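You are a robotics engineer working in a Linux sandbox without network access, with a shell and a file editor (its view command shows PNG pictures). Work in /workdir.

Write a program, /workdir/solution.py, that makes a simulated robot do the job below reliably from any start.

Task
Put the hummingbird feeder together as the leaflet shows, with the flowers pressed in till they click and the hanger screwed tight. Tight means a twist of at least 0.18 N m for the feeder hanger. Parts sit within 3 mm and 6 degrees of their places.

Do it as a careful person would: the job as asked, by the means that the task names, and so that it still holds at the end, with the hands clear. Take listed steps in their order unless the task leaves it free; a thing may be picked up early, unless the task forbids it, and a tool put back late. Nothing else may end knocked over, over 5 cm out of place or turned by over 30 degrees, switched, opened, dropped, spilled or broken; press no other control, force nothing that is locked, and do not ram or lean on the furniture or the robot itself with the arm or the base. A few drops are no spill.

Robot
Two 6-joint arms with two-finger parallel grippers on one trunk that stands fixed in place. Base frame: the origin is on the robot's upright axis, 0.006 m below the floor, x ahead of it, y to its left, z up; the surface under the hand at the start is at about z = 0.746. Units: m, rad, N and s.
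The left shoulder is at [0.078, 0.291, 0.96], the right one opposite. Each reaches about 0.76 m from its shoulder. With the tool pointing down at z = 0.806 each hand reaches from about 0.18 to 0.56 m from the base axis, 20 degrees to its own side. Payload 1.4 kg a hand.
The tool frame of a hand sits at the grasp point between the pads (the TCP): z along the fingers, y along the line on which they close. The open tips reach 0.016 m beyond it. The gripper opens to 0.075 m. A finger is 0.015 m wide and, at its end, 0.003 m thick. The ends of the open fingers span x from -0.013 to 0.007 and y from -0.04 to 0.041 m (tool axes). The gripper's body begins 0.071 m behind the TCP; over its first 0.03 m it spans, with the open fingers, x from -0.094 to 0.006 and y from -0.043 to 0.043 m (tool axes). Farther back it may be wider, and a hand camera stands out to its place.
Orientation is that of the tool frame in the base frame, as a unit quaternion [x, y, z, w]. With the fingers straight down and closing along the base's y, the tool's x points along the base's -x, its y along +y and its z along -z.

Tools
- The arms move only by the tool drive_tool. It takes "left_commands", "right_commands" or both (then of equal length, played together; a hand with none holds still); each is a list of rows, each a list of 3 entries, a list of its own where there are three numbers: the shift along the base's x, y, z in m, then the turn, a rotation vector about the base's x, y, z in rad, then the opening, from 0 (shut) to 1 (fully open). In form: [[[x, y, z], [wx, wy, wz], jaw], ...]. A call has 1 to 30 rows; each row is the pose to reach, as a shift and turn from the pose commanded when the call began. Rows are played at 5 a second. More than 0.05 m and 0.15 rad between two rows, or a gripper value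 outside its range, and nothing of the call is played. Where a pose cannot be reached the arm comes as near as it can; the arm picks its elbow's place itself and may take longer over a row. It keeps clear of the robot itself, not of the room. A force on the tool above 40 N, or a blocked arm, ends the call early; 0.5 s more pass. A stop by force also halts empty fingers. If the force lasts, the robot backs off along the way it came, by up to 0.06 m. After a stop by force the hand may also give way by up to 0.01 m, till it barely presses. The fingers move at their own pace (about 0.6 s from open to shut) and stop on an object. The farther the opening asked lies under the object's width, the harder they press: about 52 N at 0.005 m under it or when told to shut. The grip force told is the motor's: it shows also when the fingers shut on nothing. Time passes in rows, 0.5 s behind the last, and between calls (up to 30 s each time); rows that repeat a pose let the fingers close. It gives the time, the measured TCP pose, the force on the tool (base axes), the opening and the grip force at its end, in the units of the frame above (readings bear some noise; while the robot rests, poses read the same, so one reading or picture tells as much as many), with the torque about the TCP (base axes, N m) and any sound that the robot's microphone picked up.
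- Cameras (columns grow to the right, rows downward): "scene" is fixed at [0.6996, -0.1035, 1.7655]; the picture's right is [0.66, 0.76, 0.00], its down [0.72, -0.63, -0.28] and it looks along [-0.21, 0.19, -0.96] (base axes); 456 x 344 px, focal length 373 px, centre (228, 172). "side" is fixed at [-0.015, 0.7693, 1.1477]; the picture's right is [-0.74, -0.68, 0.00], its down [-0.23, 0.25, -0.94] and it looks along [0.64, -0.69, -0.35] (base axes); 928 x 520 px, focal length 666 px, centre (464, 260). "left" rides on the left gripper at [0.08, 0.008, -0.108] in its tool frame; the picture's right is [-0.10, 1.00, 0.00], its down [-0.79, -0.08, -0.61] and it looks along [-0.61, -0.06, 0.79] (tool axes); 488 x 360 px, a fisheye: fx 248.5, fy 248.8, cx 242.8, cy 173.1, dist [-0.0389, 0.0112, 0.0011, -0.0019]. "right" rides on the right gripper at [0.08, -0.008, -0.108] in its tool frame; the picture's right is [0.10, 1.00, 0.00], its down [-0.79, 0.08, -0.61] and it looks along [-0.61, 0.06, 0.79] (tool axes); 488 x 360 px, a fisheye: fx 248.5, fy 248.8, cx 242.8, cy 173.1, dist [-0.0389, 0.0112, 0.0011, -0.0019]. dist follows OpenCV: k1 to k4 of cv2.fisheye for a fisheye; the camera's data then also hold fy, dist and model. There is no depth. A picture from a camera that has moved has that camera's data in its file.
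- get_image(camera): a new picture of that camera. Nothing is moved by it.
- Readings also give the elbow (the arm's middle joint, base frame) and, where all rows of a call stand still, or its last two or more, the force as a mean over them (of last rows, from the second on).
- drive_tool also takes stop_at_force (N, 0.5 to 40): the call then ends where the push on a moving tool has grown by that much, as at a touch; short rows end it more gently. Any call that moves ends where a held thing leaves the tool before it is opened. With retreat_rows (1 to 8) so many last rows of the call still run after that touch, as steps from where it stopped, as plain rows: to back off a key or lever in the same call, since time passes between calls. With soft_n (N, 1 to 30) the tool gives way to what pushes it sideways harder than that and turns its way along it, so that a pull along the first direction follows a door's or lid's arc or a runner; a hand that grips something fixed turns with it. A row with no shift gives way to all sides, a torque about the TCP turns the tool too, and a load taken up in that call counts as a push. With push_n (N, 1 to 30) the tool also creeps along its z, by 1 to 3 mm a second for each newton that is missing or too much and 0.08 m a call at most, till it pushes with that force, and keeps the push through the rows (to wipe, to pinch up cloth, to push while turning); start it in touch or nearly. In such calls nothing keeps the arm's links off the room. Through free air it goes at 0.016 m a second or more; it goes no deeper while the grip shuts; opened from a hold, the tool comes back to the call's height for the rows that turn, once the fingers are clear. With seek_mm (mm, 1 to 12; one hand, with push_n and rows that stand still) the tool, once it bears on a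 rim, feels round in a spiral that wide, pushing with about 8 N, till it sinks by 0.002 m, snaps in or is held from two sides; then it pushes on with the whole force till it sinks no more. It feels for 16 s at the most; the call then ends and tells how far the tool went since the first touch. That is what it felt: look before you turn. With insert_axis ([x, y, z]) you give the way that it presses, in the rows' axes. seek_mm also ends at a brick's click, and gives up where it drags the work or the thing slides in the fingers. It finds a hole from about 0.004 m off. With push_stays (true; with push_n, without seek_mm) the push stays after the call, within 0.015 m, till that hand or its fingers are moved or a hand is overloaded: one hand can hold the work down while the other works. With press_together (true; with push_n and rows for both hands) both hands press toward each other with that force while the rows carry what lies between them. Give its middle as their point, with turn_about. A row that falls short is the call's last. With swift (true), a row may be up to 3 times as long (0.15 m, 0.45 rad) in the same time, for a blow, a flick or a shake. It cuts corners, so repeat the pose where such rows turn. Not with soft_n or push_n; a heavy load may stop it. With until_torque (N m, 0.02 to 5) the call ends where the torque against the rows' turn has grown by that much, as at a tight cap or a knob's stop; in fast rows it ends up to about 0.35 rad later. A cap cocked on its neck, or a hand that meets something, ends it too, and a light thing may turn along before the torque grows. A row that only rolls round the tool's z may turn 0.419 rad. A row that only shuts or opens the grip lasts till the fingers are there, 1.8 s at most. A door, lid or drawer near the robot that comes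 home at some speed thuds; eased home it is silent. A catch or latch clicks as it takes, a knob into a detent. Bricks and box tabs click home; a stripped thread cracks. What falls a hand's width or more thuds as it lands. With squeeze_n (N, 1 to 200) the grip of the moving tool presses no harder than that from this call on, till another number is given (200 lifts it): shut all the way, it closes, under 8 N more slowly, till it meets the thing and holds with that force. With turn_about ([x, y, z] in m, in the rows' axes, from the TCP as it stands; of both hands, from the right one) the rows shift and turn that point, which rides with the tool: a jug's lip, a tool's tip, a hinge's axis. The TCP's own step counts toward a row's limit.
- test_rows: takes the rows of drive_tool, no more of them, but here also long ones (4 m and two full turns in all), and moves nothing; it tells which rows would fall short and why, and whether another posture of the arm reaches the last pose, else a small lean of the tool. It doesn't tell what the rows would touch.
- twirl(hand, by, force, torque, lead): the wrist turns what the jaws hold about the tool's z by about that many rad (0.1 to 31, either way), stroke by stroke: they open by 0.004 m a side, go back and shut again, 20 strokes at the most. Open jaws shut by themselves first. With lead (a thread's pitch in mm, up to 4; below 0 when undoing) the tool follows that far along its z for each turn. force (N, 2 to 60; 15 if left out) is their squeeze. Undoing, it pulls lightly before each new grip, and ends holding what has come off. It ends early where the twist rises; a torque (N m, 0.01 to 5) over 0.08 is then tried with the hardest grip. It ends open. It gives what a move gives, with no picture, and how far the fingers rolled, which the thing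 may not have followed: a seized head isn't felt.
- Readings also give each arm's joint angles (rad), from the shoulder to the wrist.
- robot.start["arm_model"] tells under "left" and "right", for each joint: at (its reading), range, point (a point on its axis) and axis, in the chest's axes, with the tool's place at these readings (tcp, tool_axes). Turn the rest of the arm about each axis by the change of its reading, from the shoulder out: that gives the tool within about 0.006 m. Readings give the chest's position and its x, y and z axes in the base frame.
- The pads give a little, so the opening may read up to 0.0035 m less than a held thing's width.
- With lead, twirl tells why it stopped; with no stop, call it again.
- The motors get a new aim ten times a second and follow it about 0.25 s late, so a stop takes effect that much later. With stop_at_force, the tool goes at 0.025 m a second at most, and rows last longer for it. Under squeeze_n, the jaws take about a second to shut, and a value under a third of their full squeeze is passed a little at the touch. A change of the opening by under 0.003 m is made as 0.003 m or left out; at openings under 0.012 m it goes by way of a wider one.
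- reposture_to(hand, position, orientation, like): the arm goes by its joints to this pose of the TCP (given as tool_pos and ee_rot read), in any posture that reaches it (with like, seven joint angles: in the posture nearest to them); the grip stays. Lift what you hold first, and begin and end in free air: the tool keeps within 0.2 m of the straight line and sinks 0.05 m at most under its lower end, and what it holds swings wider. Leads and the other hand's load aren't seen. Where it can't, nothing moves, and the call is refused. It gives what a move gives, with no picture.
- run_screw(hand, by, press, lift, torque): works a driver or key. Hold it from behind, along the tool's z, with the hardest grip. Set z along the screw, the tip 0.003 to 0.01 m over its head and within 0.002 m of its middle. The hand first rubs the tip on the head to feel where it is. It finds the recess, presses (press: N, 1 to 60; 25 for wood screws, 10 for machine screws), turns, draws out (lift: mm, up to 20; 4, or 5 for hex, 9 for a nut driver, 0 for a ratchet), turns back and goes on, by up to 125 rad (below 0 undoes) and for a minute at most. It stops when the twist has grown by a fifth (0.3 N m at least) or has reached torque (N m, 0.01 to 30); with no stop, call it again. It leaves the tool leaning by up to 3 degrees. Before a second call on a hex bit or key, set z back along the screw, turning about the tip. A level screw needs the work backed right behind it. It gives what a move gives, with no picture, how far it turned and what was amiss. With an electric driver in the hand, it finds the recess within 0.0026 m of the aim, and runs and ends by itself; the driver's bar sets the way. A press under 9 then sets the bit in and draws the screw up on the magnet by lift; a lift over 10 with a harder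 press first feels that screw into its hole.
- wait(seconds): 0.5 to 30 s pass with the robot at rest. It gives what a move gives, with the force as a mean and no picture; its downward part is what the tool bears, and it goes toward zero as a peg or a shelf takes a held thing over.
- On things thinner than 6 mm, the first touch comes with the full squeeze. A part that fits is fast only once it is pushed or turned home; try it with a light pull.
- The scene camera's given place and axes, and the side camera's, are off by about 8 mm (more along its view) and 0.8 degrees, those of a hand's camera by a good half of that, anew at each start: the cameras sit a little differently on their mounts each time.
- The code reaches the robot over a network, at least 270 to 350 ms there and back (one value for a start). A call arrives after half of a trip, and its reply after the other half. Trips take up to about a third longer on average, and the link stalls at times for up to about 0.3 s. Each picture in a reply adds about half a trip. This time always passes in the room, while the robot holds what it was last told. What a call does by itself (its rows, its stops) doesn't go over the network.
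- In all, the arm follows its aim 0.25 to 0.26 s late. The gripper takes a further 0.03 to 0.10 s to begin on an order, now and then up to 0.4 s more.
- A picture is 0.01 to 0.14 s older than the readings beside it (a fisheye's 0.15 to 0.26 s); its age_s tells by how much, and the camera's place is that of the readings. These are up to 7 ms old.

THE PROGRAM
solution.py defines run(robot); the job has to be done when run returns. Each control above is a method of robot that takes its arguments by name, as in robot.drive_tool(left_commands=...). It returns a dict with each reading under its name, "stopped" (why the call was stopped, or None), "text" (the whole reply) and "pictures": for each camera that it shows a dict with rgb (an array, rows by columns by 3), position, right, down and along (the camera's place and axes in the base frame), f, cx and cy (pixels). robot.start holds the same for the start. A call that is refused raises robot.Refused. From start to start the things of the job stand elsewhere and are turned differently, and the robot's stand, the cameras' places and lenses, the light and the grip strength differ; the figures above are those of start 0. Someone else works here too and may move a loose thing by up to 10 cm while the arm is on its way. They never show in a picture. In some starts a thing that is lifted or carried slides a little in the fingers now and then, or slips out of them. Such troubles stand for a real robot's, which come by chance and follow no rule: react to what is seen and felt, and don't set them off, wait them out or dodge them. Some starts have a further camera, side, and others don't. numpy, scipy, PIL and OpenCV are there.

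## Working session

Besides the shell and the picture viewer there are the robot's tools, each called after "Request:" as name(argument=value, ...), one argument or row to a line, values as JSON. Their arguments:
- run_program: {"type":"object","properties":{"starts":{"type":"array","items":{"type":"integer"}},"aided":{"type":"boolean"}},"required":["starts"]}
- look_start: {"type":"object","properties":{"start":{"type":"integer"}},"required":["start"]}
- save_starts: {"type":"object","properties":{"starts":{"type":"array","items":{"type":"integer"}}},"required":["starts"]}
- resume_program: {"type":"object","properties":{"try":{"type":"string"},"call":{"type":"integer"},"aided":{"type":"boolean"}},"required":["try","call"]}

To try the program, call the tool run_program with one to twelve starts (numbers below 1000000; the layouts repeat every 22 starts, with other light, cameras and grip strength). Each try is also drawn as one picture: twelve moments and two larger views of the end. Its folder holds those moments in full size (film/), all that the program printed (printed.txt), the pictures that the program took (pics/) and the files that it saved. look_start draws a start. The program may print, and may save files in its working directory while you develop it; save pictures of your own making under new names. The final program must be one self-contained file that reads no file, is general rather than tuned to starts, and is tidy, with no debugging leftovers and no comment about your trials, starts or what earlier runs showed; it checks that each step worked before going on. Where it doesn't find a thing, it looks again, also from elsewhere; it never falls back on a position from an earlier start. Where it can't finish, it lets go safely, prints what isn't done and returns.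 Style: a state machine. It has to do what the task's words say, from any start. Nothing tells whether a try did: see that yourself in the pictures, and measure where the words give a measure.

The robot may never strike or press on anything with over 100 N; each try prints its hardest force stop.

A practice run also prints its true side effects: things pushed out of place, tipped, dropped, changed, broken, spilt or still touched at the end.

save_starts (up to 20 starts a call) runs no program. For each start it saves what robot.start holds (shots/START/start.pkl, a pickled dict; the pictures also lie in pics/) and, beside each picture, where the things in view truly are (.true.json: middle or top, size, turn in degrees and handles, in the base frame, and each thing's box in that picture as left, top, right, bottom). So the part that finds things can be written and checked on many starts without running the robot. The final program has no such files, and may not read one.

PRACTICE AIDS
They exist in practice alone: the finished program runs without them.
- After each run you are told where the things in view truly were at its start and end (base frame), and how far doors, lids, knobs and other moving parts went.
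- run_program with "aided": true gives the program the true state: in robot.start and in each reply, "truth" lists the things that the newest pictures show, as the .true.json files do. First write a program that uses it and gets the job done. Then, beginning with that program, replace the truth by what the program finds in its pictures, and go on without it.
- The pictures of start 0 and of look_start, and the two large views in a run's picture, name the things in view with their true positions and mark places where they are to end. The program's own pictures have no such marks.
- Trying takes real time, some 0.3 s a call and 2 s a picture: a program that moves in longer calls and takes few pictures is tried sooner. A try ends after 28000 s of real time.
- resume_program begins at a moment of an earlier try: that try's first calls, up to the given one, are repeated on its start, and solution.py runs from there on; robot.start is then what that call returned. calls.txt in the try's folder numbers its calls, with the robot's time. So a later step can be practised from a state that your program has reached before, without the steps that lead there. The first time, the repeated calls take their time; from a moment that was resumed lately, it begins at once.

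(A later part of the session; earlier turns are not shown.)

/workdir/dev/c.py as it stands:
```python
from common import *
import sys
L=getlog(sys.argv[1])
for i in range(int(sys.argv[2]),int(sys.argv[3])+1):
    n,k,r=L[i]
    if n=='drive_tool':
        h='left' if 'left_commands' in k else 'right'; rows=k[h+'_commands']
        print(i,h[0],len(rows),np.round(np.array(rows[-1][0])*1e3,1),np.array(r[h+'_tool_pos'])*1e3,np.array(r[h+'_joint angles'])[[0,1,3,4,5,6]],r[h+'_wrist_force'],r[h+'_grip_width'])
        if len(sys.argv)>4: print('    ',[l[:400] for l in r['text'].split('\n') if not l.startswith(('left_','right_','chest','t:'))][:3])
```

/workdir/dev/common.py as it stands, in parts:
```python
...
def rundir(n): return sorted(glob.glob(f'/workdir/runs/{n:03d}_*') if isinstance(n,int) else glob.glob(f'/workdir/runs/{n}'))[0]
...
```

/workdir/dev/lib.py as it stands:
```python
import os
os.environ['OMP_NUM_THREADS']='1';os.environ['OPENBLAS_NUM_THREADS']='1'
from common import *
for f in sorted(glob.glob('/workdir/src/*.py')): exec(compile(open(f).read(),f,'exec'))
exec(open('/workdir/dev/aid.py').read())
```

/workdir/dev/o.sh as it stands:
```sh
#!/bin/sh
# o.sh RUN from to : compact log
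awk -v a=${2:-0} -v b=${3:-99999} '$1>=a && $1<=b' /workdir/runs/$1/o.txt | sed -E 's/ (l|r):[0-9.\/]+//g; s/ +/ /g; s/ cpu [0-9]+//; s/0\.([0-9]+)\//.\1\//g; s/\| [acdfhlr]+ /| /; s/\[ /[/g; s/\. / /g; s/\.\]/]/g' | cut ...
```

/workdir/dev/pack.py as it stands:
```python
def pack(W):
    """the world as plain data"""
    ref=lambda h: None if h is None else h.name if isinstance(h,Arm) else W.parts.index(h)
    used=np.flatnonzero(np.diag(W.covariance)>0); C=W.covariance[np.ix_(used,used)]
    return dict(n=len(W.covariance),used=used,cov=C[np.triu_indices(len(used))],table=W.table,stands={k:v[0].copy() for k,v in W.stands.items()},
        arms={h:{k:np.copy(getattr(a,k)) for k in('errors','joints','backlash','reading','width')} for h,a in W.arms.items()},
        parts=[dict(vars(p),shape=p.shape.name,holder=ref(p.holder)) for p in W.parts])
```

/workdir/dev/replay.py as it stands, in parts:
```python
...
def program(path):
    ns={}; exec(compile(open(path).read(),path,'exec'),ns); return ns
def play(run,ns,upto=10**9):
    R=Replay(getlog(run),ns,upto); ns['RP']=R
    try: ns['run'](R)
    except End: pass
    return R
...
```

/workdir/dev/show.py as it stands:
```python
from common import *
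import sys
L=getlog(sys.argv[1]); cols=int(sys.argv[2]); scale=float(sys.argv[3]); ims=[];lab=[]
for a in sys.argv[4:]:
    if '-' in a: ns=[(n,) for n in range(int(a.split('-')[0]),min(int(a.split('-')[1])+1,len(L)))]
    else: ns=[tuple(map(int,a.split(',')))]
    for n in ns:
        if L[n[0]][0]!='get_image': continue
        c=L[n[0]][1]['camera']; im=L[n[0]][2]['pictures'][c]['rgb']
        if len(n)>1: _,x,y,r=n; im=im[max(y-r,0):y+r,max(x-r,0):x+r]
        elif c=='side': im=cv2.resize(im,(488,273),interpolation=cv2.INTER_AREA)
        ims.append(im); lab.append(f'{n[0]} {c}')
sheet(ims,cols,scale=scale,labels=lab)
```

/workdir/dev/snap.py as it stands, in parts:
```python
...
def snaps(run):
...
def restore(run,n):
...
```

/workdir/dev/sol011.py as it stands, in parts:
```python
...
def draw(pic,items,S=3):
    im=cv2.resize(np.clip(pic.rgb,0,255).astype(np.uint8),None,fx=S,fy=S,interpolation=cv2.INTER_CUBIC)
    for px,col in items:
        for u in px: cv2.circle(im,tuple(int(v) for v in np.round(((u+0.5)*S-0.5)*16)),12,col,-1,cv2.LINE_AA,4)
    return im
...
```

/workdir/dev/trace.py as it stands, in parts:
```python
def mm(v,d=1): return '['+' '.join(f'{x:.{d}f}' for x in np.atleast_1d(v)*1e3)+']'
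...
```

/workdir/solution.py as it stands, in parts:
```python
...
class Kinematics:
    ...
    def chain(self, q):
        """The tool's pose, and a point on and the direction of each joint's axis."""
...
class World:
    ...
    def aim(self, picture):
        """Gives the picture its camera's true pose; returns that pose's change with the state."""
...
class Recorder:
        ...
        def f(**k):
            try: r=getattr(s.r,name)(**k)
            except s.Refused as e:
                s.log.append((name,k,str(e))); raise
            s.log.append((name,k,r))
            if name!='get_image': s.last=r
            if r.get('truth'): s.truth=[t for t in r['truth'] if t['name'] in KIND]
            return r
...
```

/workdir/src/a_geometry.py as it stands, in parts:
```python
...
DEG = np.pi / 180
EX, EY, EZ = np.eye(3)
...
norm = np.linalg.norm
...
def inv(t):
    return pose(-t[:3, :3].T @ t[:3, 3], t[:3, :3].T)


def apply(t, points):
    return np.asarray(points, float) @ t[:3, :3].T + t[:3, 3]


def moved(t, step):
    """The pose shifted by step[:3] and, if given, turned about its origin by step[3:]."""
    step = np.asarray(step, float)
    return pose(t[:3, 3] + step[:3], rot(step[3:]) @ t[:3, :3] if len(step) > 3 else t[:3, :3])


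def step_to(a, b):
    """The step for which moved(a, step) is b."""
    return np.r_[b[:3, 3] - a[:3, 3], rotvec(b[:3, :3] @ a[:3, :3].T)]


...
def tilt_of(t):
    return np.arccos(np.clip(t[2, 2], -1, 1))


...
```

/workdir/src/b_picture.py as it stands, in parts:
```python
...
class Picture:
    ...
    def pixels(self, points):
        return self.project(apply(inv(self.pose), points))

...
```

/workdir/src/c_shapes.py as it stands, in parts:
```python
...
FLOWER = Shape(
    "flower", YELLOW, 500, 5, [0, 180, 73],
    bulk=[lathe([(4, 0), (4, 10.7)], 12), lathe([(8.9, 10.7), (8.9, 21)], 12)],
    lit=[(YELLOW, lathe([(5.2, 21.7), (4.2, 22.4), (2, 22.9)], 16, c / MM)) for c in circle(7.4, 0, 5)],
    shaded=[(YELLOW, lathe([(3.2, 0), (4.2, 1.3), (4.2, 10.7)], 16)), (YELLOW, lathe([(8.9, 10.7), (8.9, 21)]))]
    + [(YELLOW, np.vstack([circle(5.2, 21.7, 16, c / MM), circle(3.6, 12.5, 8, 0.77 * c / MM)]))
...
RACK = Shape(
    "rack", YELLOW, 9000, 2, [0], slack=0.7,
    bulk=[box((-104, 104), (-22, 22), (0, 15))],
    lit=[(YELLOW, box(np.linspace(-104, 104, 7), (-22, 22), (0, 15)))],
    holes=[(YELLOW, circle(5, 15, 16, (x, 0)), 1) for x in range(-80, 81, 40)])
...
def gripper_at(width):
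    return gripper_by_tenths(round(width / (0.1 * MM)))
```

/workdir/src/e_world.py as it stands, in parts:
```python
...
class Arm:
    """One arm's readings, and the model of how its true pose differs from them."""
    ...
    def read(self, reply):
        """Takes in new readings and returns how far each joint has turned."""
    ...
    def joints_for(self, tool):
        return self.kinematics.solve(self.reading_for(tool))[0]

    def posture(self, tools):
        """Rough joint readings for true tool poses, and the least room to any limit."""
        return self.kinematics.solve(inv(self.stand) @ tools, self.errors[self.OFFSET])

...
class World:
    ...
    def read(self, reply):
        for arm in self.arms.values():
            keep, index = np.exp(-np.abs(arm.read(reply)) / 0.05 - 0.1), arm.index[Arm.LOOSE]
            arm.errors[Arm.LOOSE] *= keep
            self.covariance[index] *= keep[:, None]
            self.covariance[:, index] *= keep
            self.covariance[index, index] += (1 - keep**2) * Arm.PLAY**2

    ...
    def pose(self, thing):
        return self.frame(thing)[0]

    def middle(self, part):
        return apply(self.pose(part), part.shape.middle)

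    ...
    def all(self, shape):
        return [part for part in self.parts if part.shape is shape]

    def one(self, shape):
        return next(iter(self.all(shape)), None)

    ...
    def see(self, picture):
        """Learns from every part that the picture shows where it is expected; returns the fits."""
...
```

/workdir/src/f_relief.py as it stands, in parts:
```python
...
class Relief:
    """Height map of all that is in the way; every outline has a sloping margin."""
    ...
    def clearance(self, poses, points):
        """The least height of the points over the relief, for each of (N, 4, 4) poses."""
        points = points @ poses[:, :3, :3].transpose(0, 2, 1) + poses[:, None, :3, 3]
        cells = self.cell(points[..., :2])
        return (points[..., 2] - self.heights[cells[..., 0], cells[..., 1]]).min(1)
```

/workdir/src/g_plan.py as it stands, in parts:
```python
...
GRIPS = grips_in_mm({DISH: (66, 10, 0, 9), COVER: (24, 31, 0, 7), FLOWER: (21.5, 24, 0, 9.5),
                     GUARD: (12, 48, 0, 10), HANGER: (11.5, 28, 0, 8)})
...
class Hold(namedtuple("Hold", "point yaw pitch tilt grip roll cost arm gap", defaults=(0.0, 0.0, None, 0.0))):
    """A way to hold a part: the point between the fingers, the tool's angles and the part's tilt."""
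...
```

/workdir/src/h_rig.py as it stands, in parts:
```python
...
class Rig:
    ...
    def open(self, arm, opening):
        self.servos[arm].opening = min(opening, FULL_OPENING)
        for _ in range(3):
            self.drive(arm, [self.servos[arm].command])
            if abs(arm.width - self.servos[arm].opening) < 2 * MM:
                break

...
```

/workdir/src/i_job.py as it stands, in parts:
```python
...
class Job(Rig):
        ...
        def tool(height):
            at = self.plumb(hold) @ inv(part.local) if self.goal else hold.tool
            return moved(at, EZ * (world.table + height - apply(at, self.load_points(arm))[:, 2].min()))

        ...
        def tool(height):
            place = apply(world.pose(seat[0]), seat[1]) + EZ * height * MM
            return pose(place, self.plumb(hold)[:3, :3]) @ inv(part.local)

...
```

View /workdir/dev/a.png

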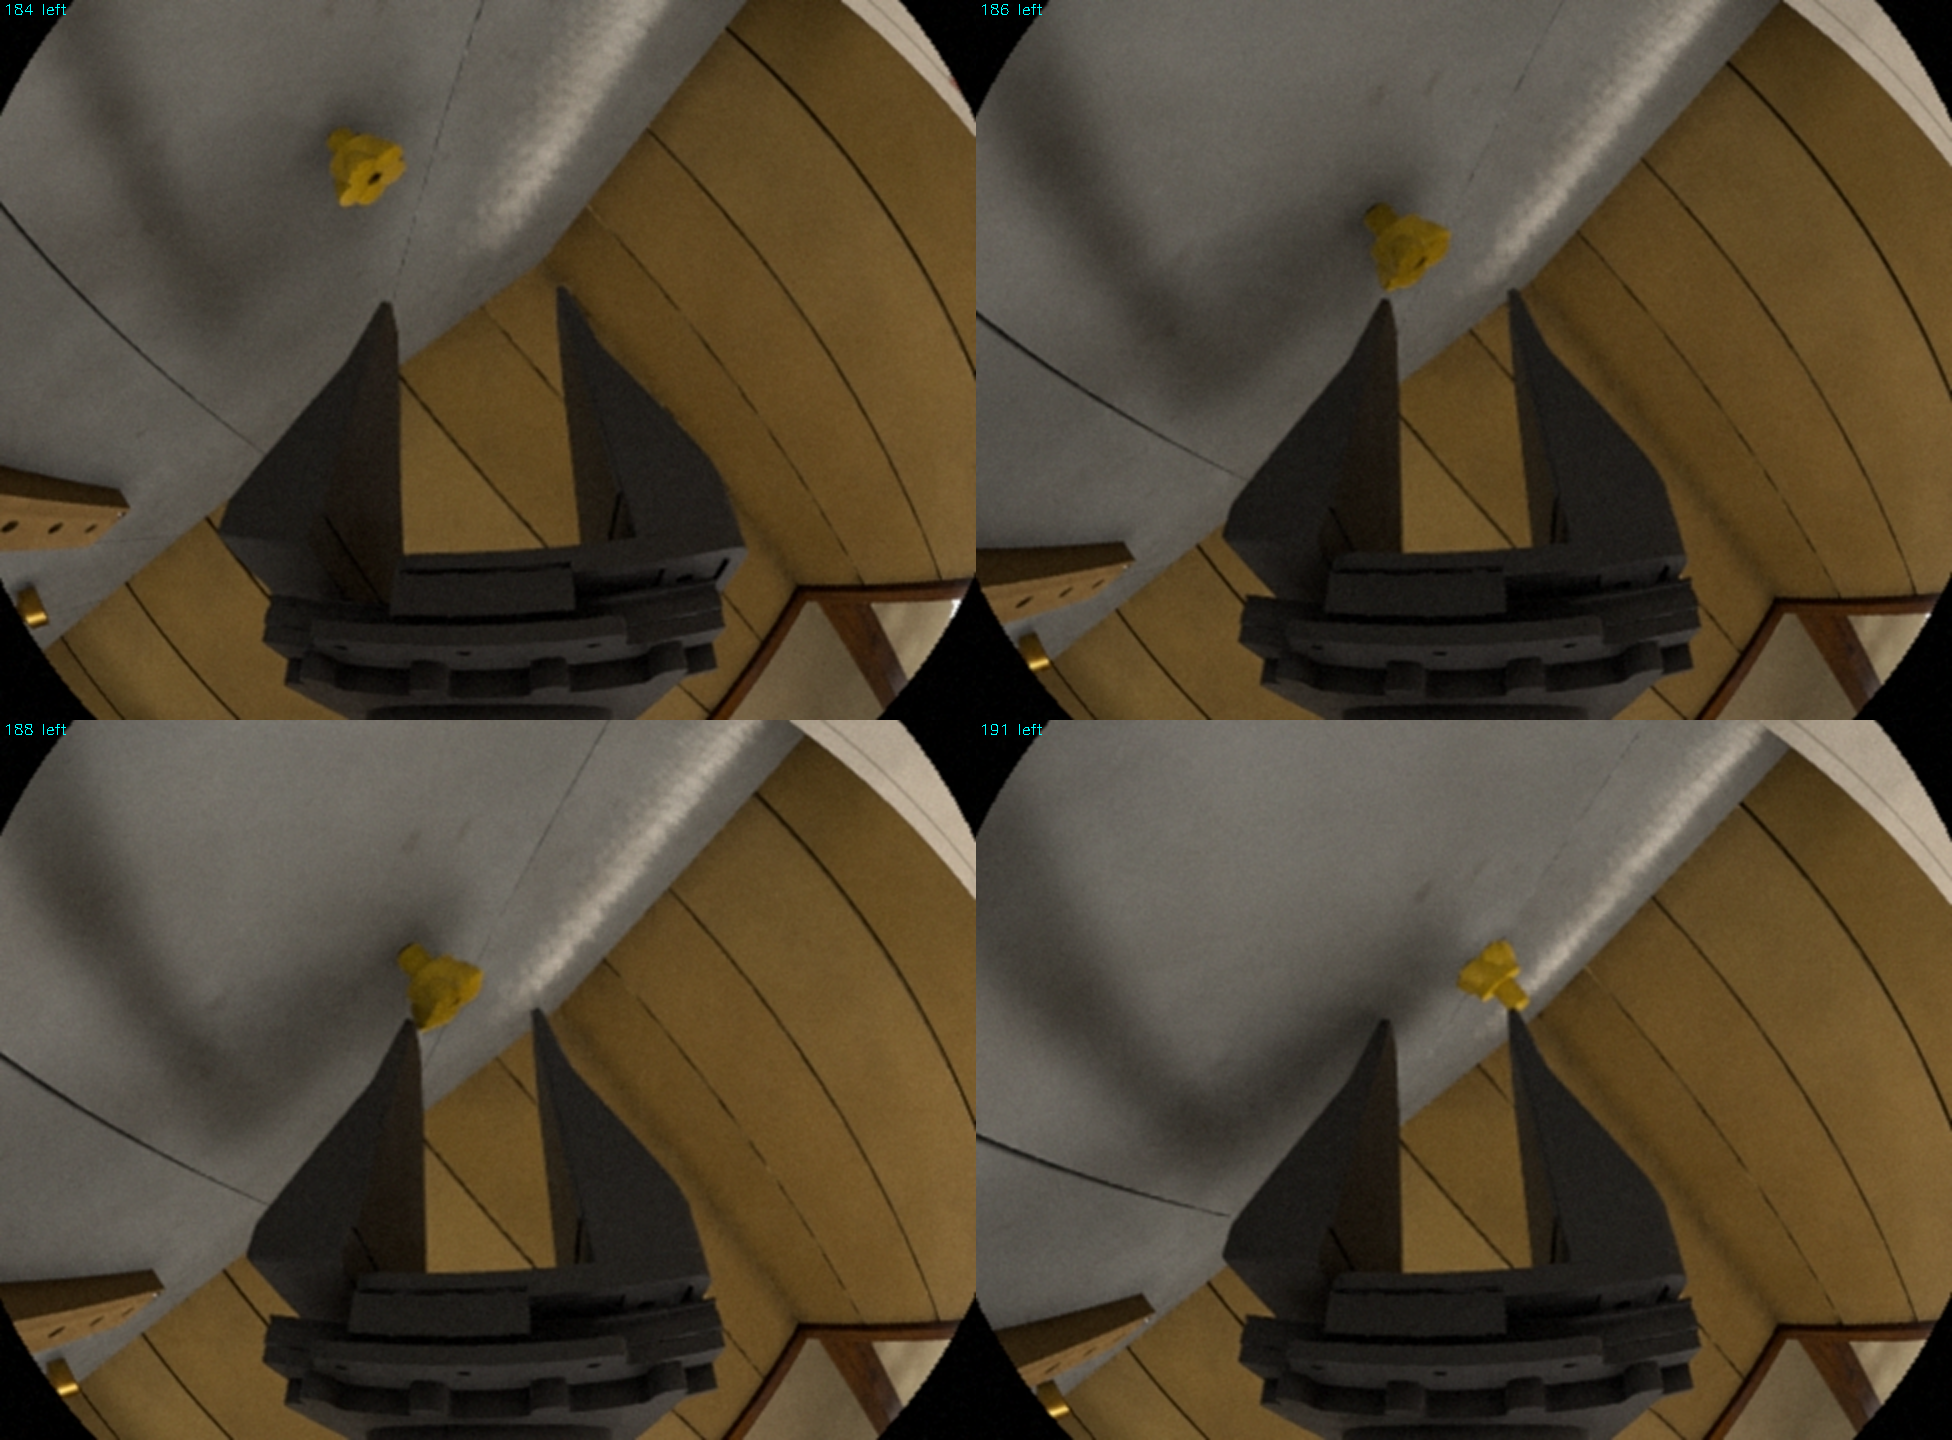

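```bash
cd /workdir/dev; grep -n "class Kinematics" -A75 ../src/a_geometry.py; python3 c.py 023_start24 249 266 x | cut -c1-330 | head -24; ./o.sh 023_start24 382 440 | cut -c1-130 | head -40; ./o.sh 023_start41 255 360 | grep -E "pick|goal|pinch|shut"
```

```text
111:class Kinematics:
112-    """Forward and closed-form inverse kinematics of one arm."""
113-
114-    USED = [0, 1, 3, 4, 5, 6]
115-    ZERO = np.array([0, 0, np.pi / 2, 0, np.pi / 2, 0])    # upper arm up, the rest straight ahead
116-
117-    def __init__(self, start, hand):
118-        model = start["arm_model"][hand]
119-        chest = np.array(start["chest position"], float)
120-        self.range = np.array(model["range"])[self.USED]
121-        self.zero = np.array(model["at"])[self.USED]
122-        self.points = np.array(model["point"])[self.USED] + chest
123-        self.axes = unit(np.array(model["axis"])[self.USED])
124-        axes = Rotation.from_matrix(np.array(model["tool_axes"]).T).as_matrix()
125-        self.tool = pose(np.array(model["tcp"]) + chest, axes)
126-        tool, points, axes = self.chain(self.ZERO)
127-        self.zero, self.points, self.axes = self.ZERO, points, np.round(axes)
128-        self.tool = pose(tool[:3, 3], np.round(tool[:3, :3]))
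129-        self.base = points[0]
130-        self.wrist = apply(inv(self.tool), [points[4, 0], points[3, 1], points[3, 2]])
131-
132-    def chain(self, q):
133-        """The tool's pose, and a point on and the direction of each joint's axis."""
134-        r, t = np.eye(3), np.zeros(3)
135-        points, axes = np.empty((6, 3)), np.empty((6, 3))
136-        for i in range(6):
137-            points[i], axes[i] = r @ self.points[i] + t, r @ self.axes[i]
138-            r = r @ rot(self.axes[i] * (q[i] - self.zero[i]))
139-            t = points[i] - r @ self.points[i]
140-        return pose(t, r) @ self.tool, points, axes
141-
142-    def jacobian(self, q):
143-        tool, points, axes = self.chain(q)
144-        return np.vstack([cross(axes, tool[:3, 3] - points).T, axes.T])
145-
146-    def solve(self, tools, offsets=0.0):
147-        """Joint angles for (..., 4, 4) tool poses, and the least room (rad) to any limit."""
148-        p = self.points
149-        x, z = tools[..., :3, 0], tools[..., :3, 2]
150-        wrist = tools[..., :3, 3] + tools[..., :3, :3] @ self.wrist - [p[0, 0], p[0, 1], p[1, 2]]
151-        yaw = np.arctan2(wrist[..., 1], wrist[..., 0])
152-        ahead = np.stack([np.cos(yaw), np.sin(yaw), 0 * yaw], -1)
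153-        aside = np.stack([-np.sin(yaw), np.cos(yaw), 0 * yaw], -1)
154-        pitch = np.arctan2(-z[..., 2], (z * ahead).sum(-1))
155-        swing = np.arcsin(np.clip((z * aside).sum(-1), -1, 1))
156-        under = -ahead * np.sin(pitch)[..., None] - EZ * np.cos(pitch)[..., None]
157-        roll = np.arctan2((cross(under, x) * z).sum(-1), (under * x).sum(-1))
158-        link = p[4, 0] - p[3, 0]
159-        r = np.hypot(wrist[..., 0], wrist[..., 1]) - (p[1, 0] - p[0, 0]) - link * np.cos(pitch)
160-        h = wrist[..., 2] + link * np.sin(pitch)
161-        upper, fore, span = norm(p[2] - p[1]), norm(p[3] - p[2]), np.hypot(r, h)
162-        bend = np.arccos(np.clip((span**2 - upper**2 - fore**2) / (2 * upper * fore), -1, 1))
163-        lean = np.arctan2(r, h) - np.arctan2(fore * np.sin(bend), upper + fore * np.cos(bend))
164-        elbow = bend - np.arctan2(p[3, 0] - p[2, 0], p[3, 2] - p[2, 2])
165-        q = np.stack([yaw, lean, elbow, pitch - lean - elbow, swing, roll], -1)
166-        q = q * self.axes.sum(1) + self.ZERO - offsets
167-        room = np.minimum(q - self.range[:, 0], self.range[:, 1] - q).min(-1)
168-        return q, np.minimum(room, bend - 0.2 - 10 * np.maximum(span - upper - fore, 0))
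169-
170-    def bearing(self, point):
171-        return np.arctan2(point[1] - self.base[1], point[0] - self.base[0])
172-
173-    def distance(self, point):
174-        return norm(np.asarray(point)[..., :2] - self.base[:2], axis=-1)
175-
176-
249 r 26 [ 511.2  353.4 -167. ] [737.3 -72.8 825.8] [ 0.309  1.386  0.513  0.225  1.408 -0.38 ] [1.0, -0.1, 0.1] 0.0581
     ["right joints allow a turn about the tool's z of: [0.524, -1.571]"]
251 r 8 [  5.1   0.3 -23.8] [742.1 -66.  807.2] [ 0.311  1.518  0.323  0.272  1.382 -0.393] [-2.2, -0.7, 0.9] 0.044
     ["right joints allow a turn about the tool's z of: [0.0, -1.571]"]
253 r 6 [  2.6   0.5 -14.9] [744.  -68.3 789.4] [ 0.309  1.573  0.286  0.248  1.388 -0.407] [-0.2, 0.3, 0.8] 0.044
     ["right joints allow a turn about the tool's z of: [0.0, -1.571]"]
254 r 2 [ 0.7 -4.1 -1.5] [744.5 -70.  787. ] [ 0.305  1.553  0.339  0.213  1.388 -0.407] [-0.2, 0.6, 0.9] 0.044
     ["right joints allow a turn about the tool's z of: [0.0, -1.571]"]
255 r 2 [-0.1 -1.6 -1.5] [743.8 -70.7 787. ] [ 0.305  1.527  0.393  0.185  1.388 -0.405] [1.4, 0.4, -1.1] 0.044
     ["right joints allow a turn about the tool's z of: [0.0, -1.571]"]
256 r 2 [-0.4 -0.4 -1.4] [744.5 -70.5 789.8] [ 0.305  1.543  0.351  0.213  1.386 -0.405] [1.6, 1.5, -2.0] 0.044
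     ["right joints allow a turn about the tool's z of: [0.175, -1.571]"]
258 r 2 [-1.3  3.4  0.7] [743.6 -69.  787.4] [ 0.307  1.55   0.342  0.216  1.391 -0.403] [1.4, -0.1, 1.0] 0.044
     ["right joints allow a turn about the tool's z of: [0.0, -1.571]"]
259 r 2 [-1.   1.2 -1.5] [742.5 -69.  786.9] [ 0.309  1.546  0.346  0.222  1.389 -0.408] [-0.6, -0.1, 0.1] 0.044
     ["right joints allow a turn about the tool's z of: [0.0, -1.571]"]
260 r 2 [-0.9  1.  -1.5] [742.5 -68.4 786. ] [ 0.309  1.548  0.347  0.22   1.391 -0.408] [-0.3, -0.4, 0.8] 0.044
     ["right joints allow a turn about the tool's z of: [0.0, -1.571]"]
261 r 2 [-0.5 -0.3 -1.4] [743.2 -70.6 787.2] [ 0.307  1.539  0.361  0.209  1.391 -0.405] [0.4, 0.1, 1.1] 0.044
     ["right joints allow a turn about the tool's z of: [0.0, -1.571]"]
263 r 2 [-1.1  1.1 -1.3] [742.7 -67.8 786.4] [ 0.311  1.567  0.304  0.243  1.391 -0.403] [-1.6, -0.5, 2.2] 0.044
     ["right joints allow a turn about the tool's z of: [0.0, -1.571]"]
264 r 2 [-0.8  1.1 -0.9] [741.3 -67.8 786.1] [ 0.311  1.529  0.382  0.204  1.391 -0.403] [-1.2, -0.5, 2.1] 0.044
     ["right joints allow a turn about the tool's z of: [0.0, -1.571]"]
382 look l74 F67 | [745 -70 759] t0 e[-1 -2 2] T0
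382 !! SETBACK grasp the flower is not between the fingers
382 == RECOVER flower t 630
383 push 0 dev [-6.4 -2.4 -17.8] F [-0 -0 0] M 0.01
387 scout right l65 F77 | miss [745 -70 759] t0 e[-1 -2 2] T0
387 == SEARCH flower t 638
387 known a[572 -435 756] t0 e[-3 -1 3] T0; h[596 -283 757] t102 e[-3 -1 2] T102; f[745 -70 759] t0 e[-1 -2 2] T0
387 == CHOOSE flower t 638
388 scout scene l77 r85 d96 c97 a90 | miss [745 -70 759] t0 e[-1 -2 2] T0
388 == APPROACH flower t 638
390 scout right l63 F90 | miss [745 -70 759] t0 e[-1 -2 2] T0
390 pinch flower r [745 -70 767] y27 p58 t0 r-44 g9 c8.2
390 == GRASP flower t 644
395 look l62 F84 | [745 -70 759] t0 e[-1 -2 2] T0
400 look l63 F85 | [745 -70 759] t0 e[-1 -2 2] T0
405 look l63 F89 | [745 -70 759] t0 e[-1 -2 2] T0
410 look l64 F84 | [745 -70 759] t0 e[-1 -2 2] T0
413 look l63 F84 | [745 -70 759] t0 e[-1 -2 2] T0
415 shut [22.4] 54.0
417 look l62 F79 | [744 -71 786] t2 e[-1 -3 3] T1
417 == SET_DOWN flower t 679
419 scout right l74 d65 F80 f76 | miss [512 -111 790] t2 e[-3 -1 3] T0
420 push 0 dev [1.5 0.5 -0.8] F [0 0 0] M -0.01
421 push 0 dev [0.7 0.2 -0.7] F [1 -0 1] M 0.01
422 push 0 dev [1.5 0.7 0.1] F [-1 -0 1] M -0.05
425 scout right l74 d76 c83 F93 f78 | miss [511 -109 759] t0 e[-2 0 2] T0
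425 == CHOOSE flower t 694
426 scout scene l75 r87 d96 c88 a92 | miss [511 -109 759] t0 e[-2 0 2] T0
426 == APPROACH flower t 694
428 scout right l89 r92 d78 F88 f93 h82 | miss [511 -110 759] t0 e[-2 -1 2] T0
428 pick flower r [511 -109 769] y30 p20 t-0 r0 g20 c0.1
428 == GRASP flower t 700
430 look l97 r87 d81 F91 h81 | [511 -110 759] t0 e[-2 -1 2] T0
432 look l98 r80 d78 F91 h80 | [511 -110 759] t0 e[-2 -1 2] T0
434 shut [22.4] 53.7
436 look l96 r88 d79 F79 h81 | [510 -110 788] t1 e[-2 -1 3] T0
436 == CARRY flower t 714
436 goal r [378 -50 796] y15 p20 t-0 r0 g20 c0.1 INSERT
436 == INSERT flower t 714
438 scout right d85 l91 c91 r87 f93 F79 f94 f93 f82 h73 | miss [378 -54 817] t1 e[-2 0 3] T2
255 goal l [320 -170 760] y-45 p45 t-100 r0 g20 c0.6 SET_DOWN
268 pick flower r [318 -169 755] y-52 p-35 t-73 r0 g20 c1.4
293 pick flower r [318 -169 756] y-51 p-35 t-72 r0 g20 c2.9
318 pick flower r [318 -169 756] y-51 p-35 t-72 r0 g20 c4.4
343 pinch flower r [314 -165 754] y28 p0 t0 r0 g20 c0.1
349 shut [24.6] 48.8
```

```bash
cd /workdir/dev; cat > t17.py <<'E'
from snap import *
exec(open('trace.py').read().split('def tr')[0])
np.set_printoptions(precision=3,suppress=True,linewidth=170)
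run='023_start24'; S,L=snaps(run)
print(L[254][2]['text'][:1500])
for n,(y,p,r) in ((250,(27,56,-20)),(252,(27,56,-20)),(257,(27,56,-20)),(267,(27,56,-20)),(390,(27,58,-44)),(395,(27,58,-44)),(413,(27,58,-44))):
    J,P=restore(run,n); W=J.world; W.see(P); a=W.arms['right']; f=max(W.all(FLOWER),key=lambda f:W.middle(f)[0])
    g=GRIPS[FLOWER]._replace(height=.015,depth=GRIPS[FLOWER].depth+.003); h=Hold(apply(W.pose(f),EZ*.019),y*DEG,p*DEG,0,g,r*DEG)
    print(n,'q',a.joints,'miss',mm(step_to(a.tool,h.tool)),'rough',a.posture(h.tool),'fine',a.joints_for(h.tool),a.joints_for(moved(h.tool,EZ*.016)))
print(a.errors[Arm.OFFSET],a.errors[Arm.SAG],a.errors[Arm.STRETCH].reshape(3,6),a.kinematics.range,a.kinematics.points,a.kinematics.wrist)
E
python3 t17.py
```

```text
t: 455.0
left_tool_pos: [0.2213, 0.417, 0.9863]
left_ee_rot: [-0.313, 0.931, 0.065, 0.177]
left_wrist_force: [0.4, -0.5, 0.0]
left_moment: [0.01, 0.0, -0.04]
left_grip_width: 0.0602
left_grasp_force: 0.0
left_joint angles: [-0.616, -0.468, 0.0, 2.159, 1.072, 1.592, 0.03]
left_elbow: [-0.021, 0.2431, 1.196]
right_tool_pos: [0.7445, -0.07, 0.787]
right_ee_rot: [-0.344, 0.795, 0.054, 0.497]
right_wrist_force: [-0.2, 0.6, 0.9]
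right_moment: [0.0, 0.02, 0.04]
right_grip_width: 0.044
right_grasp_force: 0.0
right_joint angles: [0.305, 1.553, 0.0, 0.339, 0.213, 1.388, -0.407]
right_elbow: [0.3309, -0.2139, 0.965]
right joints allow a turn about the tool's z of: [0.0, -1.571]
chest position: [-0.0001, 0.0001, 0.96]
chest axes: [[1.0, 0.0, 0.0], [0.0, 1.0, 0.0], [0.0, 0.0, 1.0]]
250 q [ 0.309  1.386  0.513  0.225  1.408 -0.38 ] miss [1.6 3.2 -37.6 2.9 -8.3 27.4] rough (array([ 0.305,  1.457,  0.573,  0.123,  1.401, -0.388]), np.float64(0.14385704480937272)) fine [ 0.307  1.472  0.49   0.155  1.383 -0.398] [ 0.307  1.439  0.494  0.184  1.383 -0.398]
252 q [ 0.311  1.518  0.323  0.272  1.382 -0.393] miss [1.3 -0.7 -16.7 -7.3 -11.9 2.9] rough (array([ 0.305,  1.457,  0.574,  0.123,  1.401, -0.388]), np.float64(0.14456445197131312)) fine [ 0.308  1.506  0.421  0.182  1.389 -0.4  ] [ 0.308  1.471  0.431  0.209  1.389 -0.4  ]
257 q [ 0.305  1.543  0.351  0.213  1.386 -0.405] miss [-0.5 0.3 3.4 1.4 -1.7 1.5] rough (array([ 0.305,  1.457,  0.574,  0.122,  1.401, -0.388]), np.float64(0.14528951278051083)) fine [ 0.306  1.494  0.447  0.17   1.39  -0.4  ] [ 0.306  1.459  0.455  0.197  1.39  -0.4  ]
267 q [ 0.311  1.536  0.37   0.215  1.391 -0.405] miss [1.1 1.8 4.5 6.4 -9.0 4.1] rough (array([ 0.305,  1.456,  0.575,  0.122,  1.401, -0.388]), np.float64(0.14589500404807104)) fine [ 0.311  1.514  0.403  0.192  1.389 -0.403] [ 0.311  1.478  0.415  0.218  1.389 -0.402]
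390 q [ 0.337  1.293  0.771  0.049  1.426 -0.784] miss [3.0 -0.8 -36.6 8.3 -26.1 6.8] rough (array([ 0.33 ,  1.38 ,  0.794, -0.058,  1.419, -0.788]), np.float64(0.3647446097475113)) fine [ 0.333  1.369  0.788 -0.069  1.419 -0.79 ] [ 0.332  1.331  0.799 -0.042  1.419 -0.79 ]
395 q [ 0.328  1.361  0.785 -0.03   1.422 -0.785] miss [4.3 1.1 0.4 9.6 -28.1 5.4] rough (array([ 0.33 ,  1.381,  0.793, -0.058,  1.419, -0.788]), np.float64(0.36441167601153274)) fine [ 0.328  1.369  0.787 -0.069  1.418 -0.79 ] [ 0.328  1.331  0.798 -0.042  1.418 -0.79 ]
413 q [ 0.33   1.372  0.777 -0.059  1.424 -0.785] miss [0.3 -0.8 -0.9 1.4 -3.1 6.3] rough (array([ 0.33 ,  1.381,  0.792, -0.057,  1.419, -0.789]), np.float64(0.3635489593465721)) fine [ 0.328  1.369  0.786 -0.069  1.417 -0.79 ] [ 0.327  1.332  0.797 -0.042  1.417 -0.79 ]
[ 0.012  0.001  0.011  0.027  0.037 -0.039] [0.001 0.    0.006] [[-0.002 -0.001  0.001 -0.003  0.005 -0.006]
 [-0.017 -0.019 -0.024  0.014  0.038 -0.04 ]
 [-0.006  0.021  0.002  0.017  0.01   0.007]] [[-2.583  3.019]
 [-1.536  2.059]
 [ 0.035  3.054]
 [-1.536  1.536]
 [ 0.035  3.107]
 [-2.059  2.059]] [[ 0.06  -0.3    0.919]
 [ 0.08  -0.3    0.96 ]
 [ 0.08  -0.3    1.224]
 [ 0.325 -0.3    1.284]
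 [ 0.399 -0.3    1.324]
 [ 0.434 -0.3    1.284]] [-0.044  0.    -0.166]
```

```bash
cd /workdir/dev; cat replay.py; cat > t18.py <<'E'
import replay,sys,numpy as np,io,contextlib
from common import *
run,a,b=sys.argv[1],int(sys.argv[2]),int(sys.argv[3])
ns=replay.program(rundir(run)+'/solution.py'); f=ns['Rig'].follow; mm=ns['mm']; st=ns['step_to']; O=[]
def g(s,arm,*x,**k):
    f(s,arm,*x,**k); i=ns['RP'].i; v=s.servos[arm]
    if i>=a: O.append(f"{i} aim {mm(arm.kinematics.chain(v.aim)[0][:3,3])} J3 {v.aim[2]:.2f}/{arm.joints[2]:.2f} cmd {mm(v.command[:3,3])} read {mm(arm.reading[:3,3])} fk {mm(arm.kinematics.chain(arm.joints)[0][:3,3])} trim {mm(v.trim,0)} F{arm.force[2]}")
    if i>b: raise SystemExit
ns['Rig'].follow=g
try:
    with contextlib.redirect_stdout(io.StringIO()): replay.play(run,ns)
except SystemExit: pass
print('\n'.join(O))
E
time python3 t18.py 023_start24 244 292
```

```text
"""replay.py RUN [solution]: runs a program against a recorded log (tolerant of differing drive counts)."""
import os
os.environ['OMP_NUM_THREADS']='1';os.environ['OPENBLAS_NUM_THREADS']='1'
from common import *
import sys
class End(BaseException): pass
class Replay:
    replay=True
    class Refused(Exception): pass
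    def __init__(s,L,ns,upto=10**9):
        s.L=L; s.i=0; s.start=L[0][2]; s.last=dict(s.start,stopped=None); s.ns=ns; s.upto=upto; s.W=None
        init=ns['World'].__init__
        def hook(w,st): init(w,st); s.W=s.W or w
        ns['World'].__init__=hook
    def step(s):
        s.i+=1
        if s.i>=min(len(s.L),s.upto+1): raise End()
        return s.L[s.i]
    def get_image(s,camera):
        while True:
            n,k,r=s.step()
            if n=='get_image':
                if k['camera']==camera: return r
            elif not isinstance(r,str): s.W.read(r); s.last=r
    def drive_tool(s,**k):
        if s.i+1>=len(s.L) or s.L[s.i+1][0]!='get_image':
            r=s.step()[2]
            if isinstance(r,str): raise s.Refused(r)
            s.last=r
        return s.last
    wait=drive_tool
def program(path):
    ns={}; exec(compile(open(path).read(),path,'exec'),ns); return ns
def play(run,ns,upto=10**9):
    R=Replay(getlog(run),ns,upto); ns['RP']=R
    try: ns['run'](R)
    except End: pass
    return R
if __name__=='__main__':
    play(sys.argv[1],program(sys.argv[3] if len(sys.argv)>3 else '/workdir/solution.py'),int(sys.argv[2]) if len(sys.argv)>2 else 10**9)
244 aim [290.9 -33.3 841.9] J3 1.70/1.70 cmd [292.6 -33.1 846.3] read [290.9 -32.8 840.9] fk [290.7 -32.9 840.6] trim [-2 -6 3 -4 2 -4] F0.1
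248 aim [222.0 416.3 986.5] J3 2.16/2.16 cmd [220.4 416.3 987.0] read [221.3 417.0 986.3] fk [221.3 417.1 986.3] trim [-3 -5 3 -3 1 -2] F-0.3
249 aim [737.1 -70.6 829.4] J3 0.49/0.51 cmd [737.5 -69.6 827.7] read [737.3 -72.8 825.8] fk [737.0 -72.4 825.1] trim [-1 2 -7 4 -1 -1] F0.1
251 aim [743.4 -67.8 807.2] J3 0.24/0.32 cmd [742.6 -69.3 803.9] read [742.1 -66.0 807.2] fk [741.7 -65.4 807.5] trim [-2 5 -10 7 -2 -2] F0.9
253 aim [745.3 -68.3 792.1] J3 0.24/0.29 cmd [745.2 -68.8 789.0] read [744.0 -68.3 789.4] fk [744.0 -67.8 789.6] trim [-2 8 -13 10 -2 -0] F0.8
254 aim [745.7 -69.7 792.0] J3 0.24/0.34 cmd [745.9 -72.9 787.5] read [744.5 -70.0 787.0] fk [744.7 -70.6 787.0] trim [-2 11 -16 13 -1 1] F0.9
255 aim [746.1 -71.1 792.0] J3 0.24/0.39 cmd [745.8 -74.5 786.0] read [743.8 -70.7 787.0] fk [743.8 -70.8 786.8] trim [-2 14 -19 16 -0 2] F-1.1
256 aim [746.1 -71.1 792.0] J3 0.24/0.35 cmd [745.3 -74.9 784.6] read [744.5 -70.5 789.8] fk [744.1 -70.3 788.7] trim [-2 17 -22 19 1 3] F-2.0
258 aim [745.9 -69.9 792.7] J3 0.24/0.34 cmd [744.1 -71.5 785.3] read [743.6 -69.0 787.4] fk [743.9 -69.7 787.2] trim [-2 20 -25 22 1 2] F1.0
259 aim [745.4 -68.6 792.6] J3 0.24/0.35 cmd [743.1 -70.3 783.8] read [742.5 -69.0 786.9] fk [742.5 -68.5 787.2] trim [-3 23 -28 25 1 3] F0.1
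260 aim [744.9 -67.3 792.6] J3 0.24/0.35 cmd [742.1 -69.3 782.3] read [742.5 -68.4 786.0] fk [742.4 -68.9 785.7] trim [-3 26 -31 28 1 4] F0.8
261 aim [745.0 -67.3 792.5] J3 0.24/0.36 cmd [741.6 -69.6 780.9] read [743.2 -70.6 787.2] fk [743.5 -69.9 787.9] trim [-2 29 -34 31 1 4] F1.1
263 aim [744.7 -66.8 792.6] J3 0.24/0.30 cmd [740.5 -68.5 779.6] read [742.7 -67.8 786.4] fk [742.4 -67.1 786.8] trim [-2 31 -37 34 1 4] F2.2
264 aim [744.3 -65.7 792.5] J3 0.24/0.38 cmd [739.8 -67.5 778.7] read [741.3 -67.8 786.1] fk [741.3 -67.5 786.6] trim [-1 34 -40 37 0 3] F2.1
265 aim [744.3 -65.8 792.4] J3 0.24/0.36 cmd [739.2 -67.7 777.2] read [741.4 -67.7 786.0] fk [741.3 -67.9 786.2] trim [-1 37 -40 40 -0 3] F-0.2
266 aim [744.4 -65.9 792.4] J3 0.24/0.37 cmd [738.3 -68.2 774.5] read [741.0 -68.2 785.5] fk [740.6 -67.8 785.0] trim [-1 40 -40 40 -0 3] F1.5
268 aim [744.4 -65.9 792.4] J3 0.24/0.37 cmd [737.6 -68.1 772.5] read [741.1 -68.0 785.8] fk [741.0 -68.0 785.3] trim [-1 40 -40 40 -0 3] F2.02
270 aim [741.3 -68.2 815.8] J3 0.37/0.35 cmd [736.5 -72.4 800.6] read [734.6 -71.8 797.6] fk [734.6 -71.9 797.9] trim [-0 37 -37 37 -1 3] F0.1
271 aim [626.5 -105.4 851.8] J3 1.24/1.21 cmd [624.1 -105.4 841.6] read [624.3 -105.1 839.7] fk [624.1 -104.9 839.0] trim [-1 34 -34 34 -2 3] F-0.1
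274 aim [743.9 -64.8 842.9] J3 0.24/0.35 cmd [737.5 -65.0 823.4] read [737.4 -65.3 824.7] fk [737.4 -65.3 825.5] trim [-1 37 -37 37 -0 3] F-0.3
276 aim [745.7 -64.9 809.2] J3 0.24/0.30 cmd [740.1 -66.7 790.0] read [739.9 -64.9 794.6] fk [739.7 -64.4 794.1] trim [-2 40 -40 40 -1 2] F0.8
277 aim [745.7 -64.9 809.3] J3 0.24/0.34 cmd [739.8 -67.3 788.9] read [738.6 -65.7 787.5] fk [739.0 -66.3 787.7] trim [-3 40 -40 40 -1 2] F1.6
278 aim [746.2 -66.4 809.3] J3 0.24/0.38 cmd [741.1 -71.2 788.9] read [739.2 -68.9 787.3] fk [738.8 -68.2 786.5] trim [-3 40 -40 40 -1 1] F1.8
279 aim [746.7 -67.8 809.3] J3 0.24/0.36 cmd [741.6 -72.5 788.9] read [739.6 -69.2 790.7] fk [739.6 -68.4 790.9] trim [-3 40 -40 40 -3 -0] F0.6
281 aim [746.4 -66.4 809.9] J3 0.24/0.37 cmd [740.8 -69.1 790.6] read [738.9 -68.5 788.1] fk [738.7 -68.7 787.7] trim [-3 40 -40 40 -3 -1] F-0.1
282 aim [746.4 -66.5 809.8] J3 0.24/0.32 cmd [740.8 -69.5 790.4] read [740.7 -68.1 793.1] fk [740.8 -68.0 793.4] trim [-3 40 -40 40 -3 -2] F0.0
283 aim [746.3 -66.6 809.6] J3 0.24/0.34 cmd [740.7 -69.9 789.8] read [739.5 -68.5 789.0] fk [739.6 -68.4 789.3] trim [-3 40 -40 40 -3 -2] F1.0
284 aim [746.3 -66.7 809.5] J3 0.24/0.34 cmd [740.7 -70.3 789.6] read [739.6 -68.3 790.3] fk [739.6 -68.4 789.3] trim [-4 40 -40 40 -3 -3] F0.1
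286 aim [745.8 -65.7 809.3] J3 0.24/0.36 cmd [739.7 -69.0 788.8] read [739.3 -67.8 787.7] fk [739.0 -67.1 787.3] trim [-4 40 -40 40 -3 -3] F0.3
287 aim [745.4 -64.5 809.2] J3 0.24/0.38 cmd [739.3 -67.9 788.7] read [738.5 -67.5 787.2] fk [738.3 -67.3 786.6] trim [-3 40 -40 40 -3 -4] F0.8
288 aim [745.4 -64.7 809.2] J3 0.24/0.39 cmd [739.3 -68.1 788.7] read [738.1 -67.5 786.7] fk [738.0 -67.5 786.2] trim [-3 40 -40 40 -3 -5] F0.7
289 aim [745.5 -64.8 809.2] J3 0.24/0.39 cmd [739.4 -68.3 788.6] read [738.3 -67.4 786.7] fk [738.0 -67.5 786.2] trim [-3 40 -40 40 -3 -5] F0.8
291 aim [745.5 -64.8 809.2] J3 0.24/0.39 cmd [739.4 -68.3 788.6] read [738.3 -67.4 786.8] fk [738.0 -67.5 786.2] trim [-3 40 -40 40 -3 -5] F0.71
293 aim [739.7 -67.5 818.1] J3 0.31/0.34 cmd [734.6 -72.1 803.0] read [733.2 -71.4 801.1] fk [733.1 -70.8 801.3] trim [-3 40 -40 38 -3 -5] F-0.2
real	0m44.474s
user	0m42.208s
sys	0m1.500s
```

```bash
cd /workdir/dev; cat > t19.py <<'E'
from snap import *
exec(open('trace.py').read().split('def tr')[0])
J,P=restore('023_start41',280); W=J.world; W.see(P); a=W.arms['right']
for p in W.parts: print(p.shape.name,mm(W.middle(p),0),round(tilt_of(W.pose(p))/DEG))
print([ (t['name'][-6:],t['centre']) for t in J.truth])
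f=min(W.all(FLOWER),key=lambda f:norm(W.middle(f)-a.tool[:3,3])); pts=gripper_at(a.width).points
for m in (0,.0025,.008):
    R=Relief(W,m,f); c=np.array([R.clearance(a.tool[None],p[None])[0] for p in pts])
    for lo,hi in ((-.02,1),(-.07,-.02),(-.112,-.07),(-1,-.112)):
        k=np.flatnonzero((pts[:,2]>lo)&(pts[:,2]<=hi)); i=k[c[k].argmin()]; print(m,mm(c[i]),mm(pts[i],0),mm(apply(a.tool,pts[i]),0),end=' | ')
    print()
print(mm(W.table),a.joints,mm(a.width)); print(mm(inv(a.tool)@W.pose(f)@[0,0,0,1]),(inv(a.tool)@W.pose(f))[:3,2])
E
python3 t19.py; python3 c.py 023_start41 274 279; python3 show.py 023_start41 3 1.3 268 275 280
```

```text
leaflet [783 95 876] 0
rack [439 -97 750] 0
cover [298 15 782] 0
dish [298 14 784] 0
flower [281 -27 779] 2
flower [288 59 778] 1
flower [332 -15 778] 0
flower [336 38 779] 0
ant guard [381 -266 752] 0
hanger [606 -267 753] 102
flower [312 -162 753] 72
[('r dish', [0.298, 0.013, 0.786]), (' cover', [0.298, 0.014, 0.784]), (' guard', [0.384, -0.265, 0.754]), ('flower', [0.336, 0.038, 0.78]), ('flower', [0.313, -0.162, 0.755]), ('flower', [0.332, -0.015, 0.78]), ('flower', [0.287, 0.058, 0.78]), ('flower', [0.281, -0.028, 0.78]), ('hanger', [0.607, -0.263, 0.755])]
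0 [11.8] [-3 25 16] [336 -153 756] | 0 [10.8] [-82 -22 -58] [366 -266 771] | 0 [14.1] [-94 3 -71] [397 -264 774] | 0 [61.2] [-76 0 -116] [402 -274 821] | 
0.0025 [11.8] [-3 25 16] [336 -153 756] | 0.0025 [9.5] [-71 -22 -49] [358 -255 769] | 0.0025 [14.0] [-94 3 -71] [397 -264 774] | 0.0025 [61.2] [-76 0 -116] [402 -274 821] | 
0.008 [11.8] [-3 25 16] [336 -153 756] | 0.008 [9.4] [-71 -22 -49] [358 -255 769] | 0.008 [13.9] [-94 17 -71] [408 -255 774] | 0.008 [61.2] [-76 0 -116] [402 -274 821] | 
[743.7] [0.098 0.77  1.944 0.756 1.089 0.808] [44.2]
[8.5 0.3 32.6 1000.0] [-0.5999 -0.0018 -0.8001]
274 r 2 [ 0. -0. -0.] [ 313.2 -169.3  766.2] [0.098 0.768 1.944 0.757 1.089 0.808] [-0.3, -0.1, 3.9] 0.0442
276 r 2 [-0.4 -0.9 -1.7] [ 313.2 -169.4  766. ] [0.098 0.768 1.944 0.756 1.089 0.808] [1.0, -1.0, 5.3] 0.0442
277 r 2 [-0.  0.  0.] [ 313.2 -169.4  766.1] [0.098 0.768 1.944 0.756 1.089 0.808] [-0.1, -0.1, 6.2] 0.0442
278 r 2 [-0.  0.  0.] [ 313.1 -169.3  765.8] [0.098 0.77  1.944 0.756 1.089 0.808] [0.0, -0.1, 6.7] 0.0442
279 r 2 [-0.  0.  0.] [ 313.2 -169.4  766. ] [0.098 0.77  1.944 0.756 1.089 0.808] [0.1, 0.0, 5.7] 0.0442
```

View /workdir/dev/a.png

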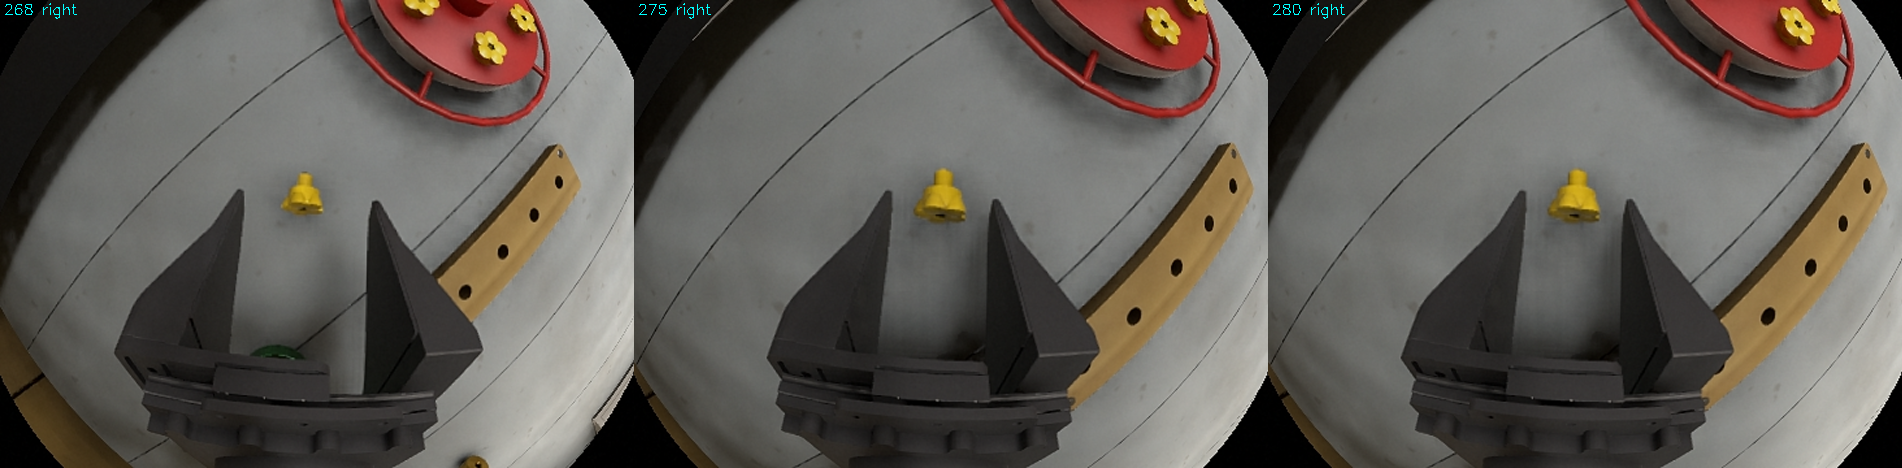

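```bash
cd /workdir/dev; cat > t20.py <<'E'
from snap import *
np.set_printoptions(precision=3,suppress=True)
J,P=restore('023_start41',280); W=J.world; a=W.arms['right']; S,L=snaps('023_start41')
F=[];M=[]
for i in range(269,336):
    n,k,r=L[i]
    if n=='drive_tool' and abs(r['right_tool_pos'][2]-.766)<.002 : F.append(r['right_wrist_force']); M.append(r['right_moment'])
F=np.mean(F,0);M=np.mean(M,0); print(F,M); p=np.array([-M[1],M[0],0])/F[2]; print(p+a.tool[:3,3], a.tool[:3,:3].T@(p-[0,0,.006]))
print(apply(W.pose(W.one(RACK)),RACK.hulls[0].corners))
pts=gripper_at(a.width).points; px=P.pixels(apply(a.tool,pts[pts[:,2]>-.075])); 
im=draw(P,[(px,(0,255,255))],3); cv2.imwrite('a.png',im[400:,200:1300,::-1])
E
python3 t20.py; ls ../runs/023_start41/film; grep -n "^27[0-9]" ../runs/023_start41/calls.txt | cut -c1-60 | head -3
```

```text
[-0.185 -0.135  5.697] [-0.551 -0.226 -0.001]
[ 0.361 -0.27   0.77 ] [-0.085 -0.029 -0.053]
[[ 0.449 -0.203  0.743]
 [ 0.449 -0.203  0.758]
 [ 0.405 -0.198  0.743]
 [ 0.405 -0.198  0.758]
 [ 0.473  0.003  0.742]
 [ 0.473  0.003  0.757]
 [ 0.43   0.009  0.743]
 [ 0.43   0.009  0.758]]
00_0s.png
01_43s.png
02_98s.png
03_155s.png
04_246s.png
05_370s.png
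06_538s.png
07_626s.png
08_700s.png
09_814s.png
10_955s.png
11_1153s.png
270:270 482.6 s get_image
271:271 485.1 s drive_tool
272:272 486.3 s drive_tool
```

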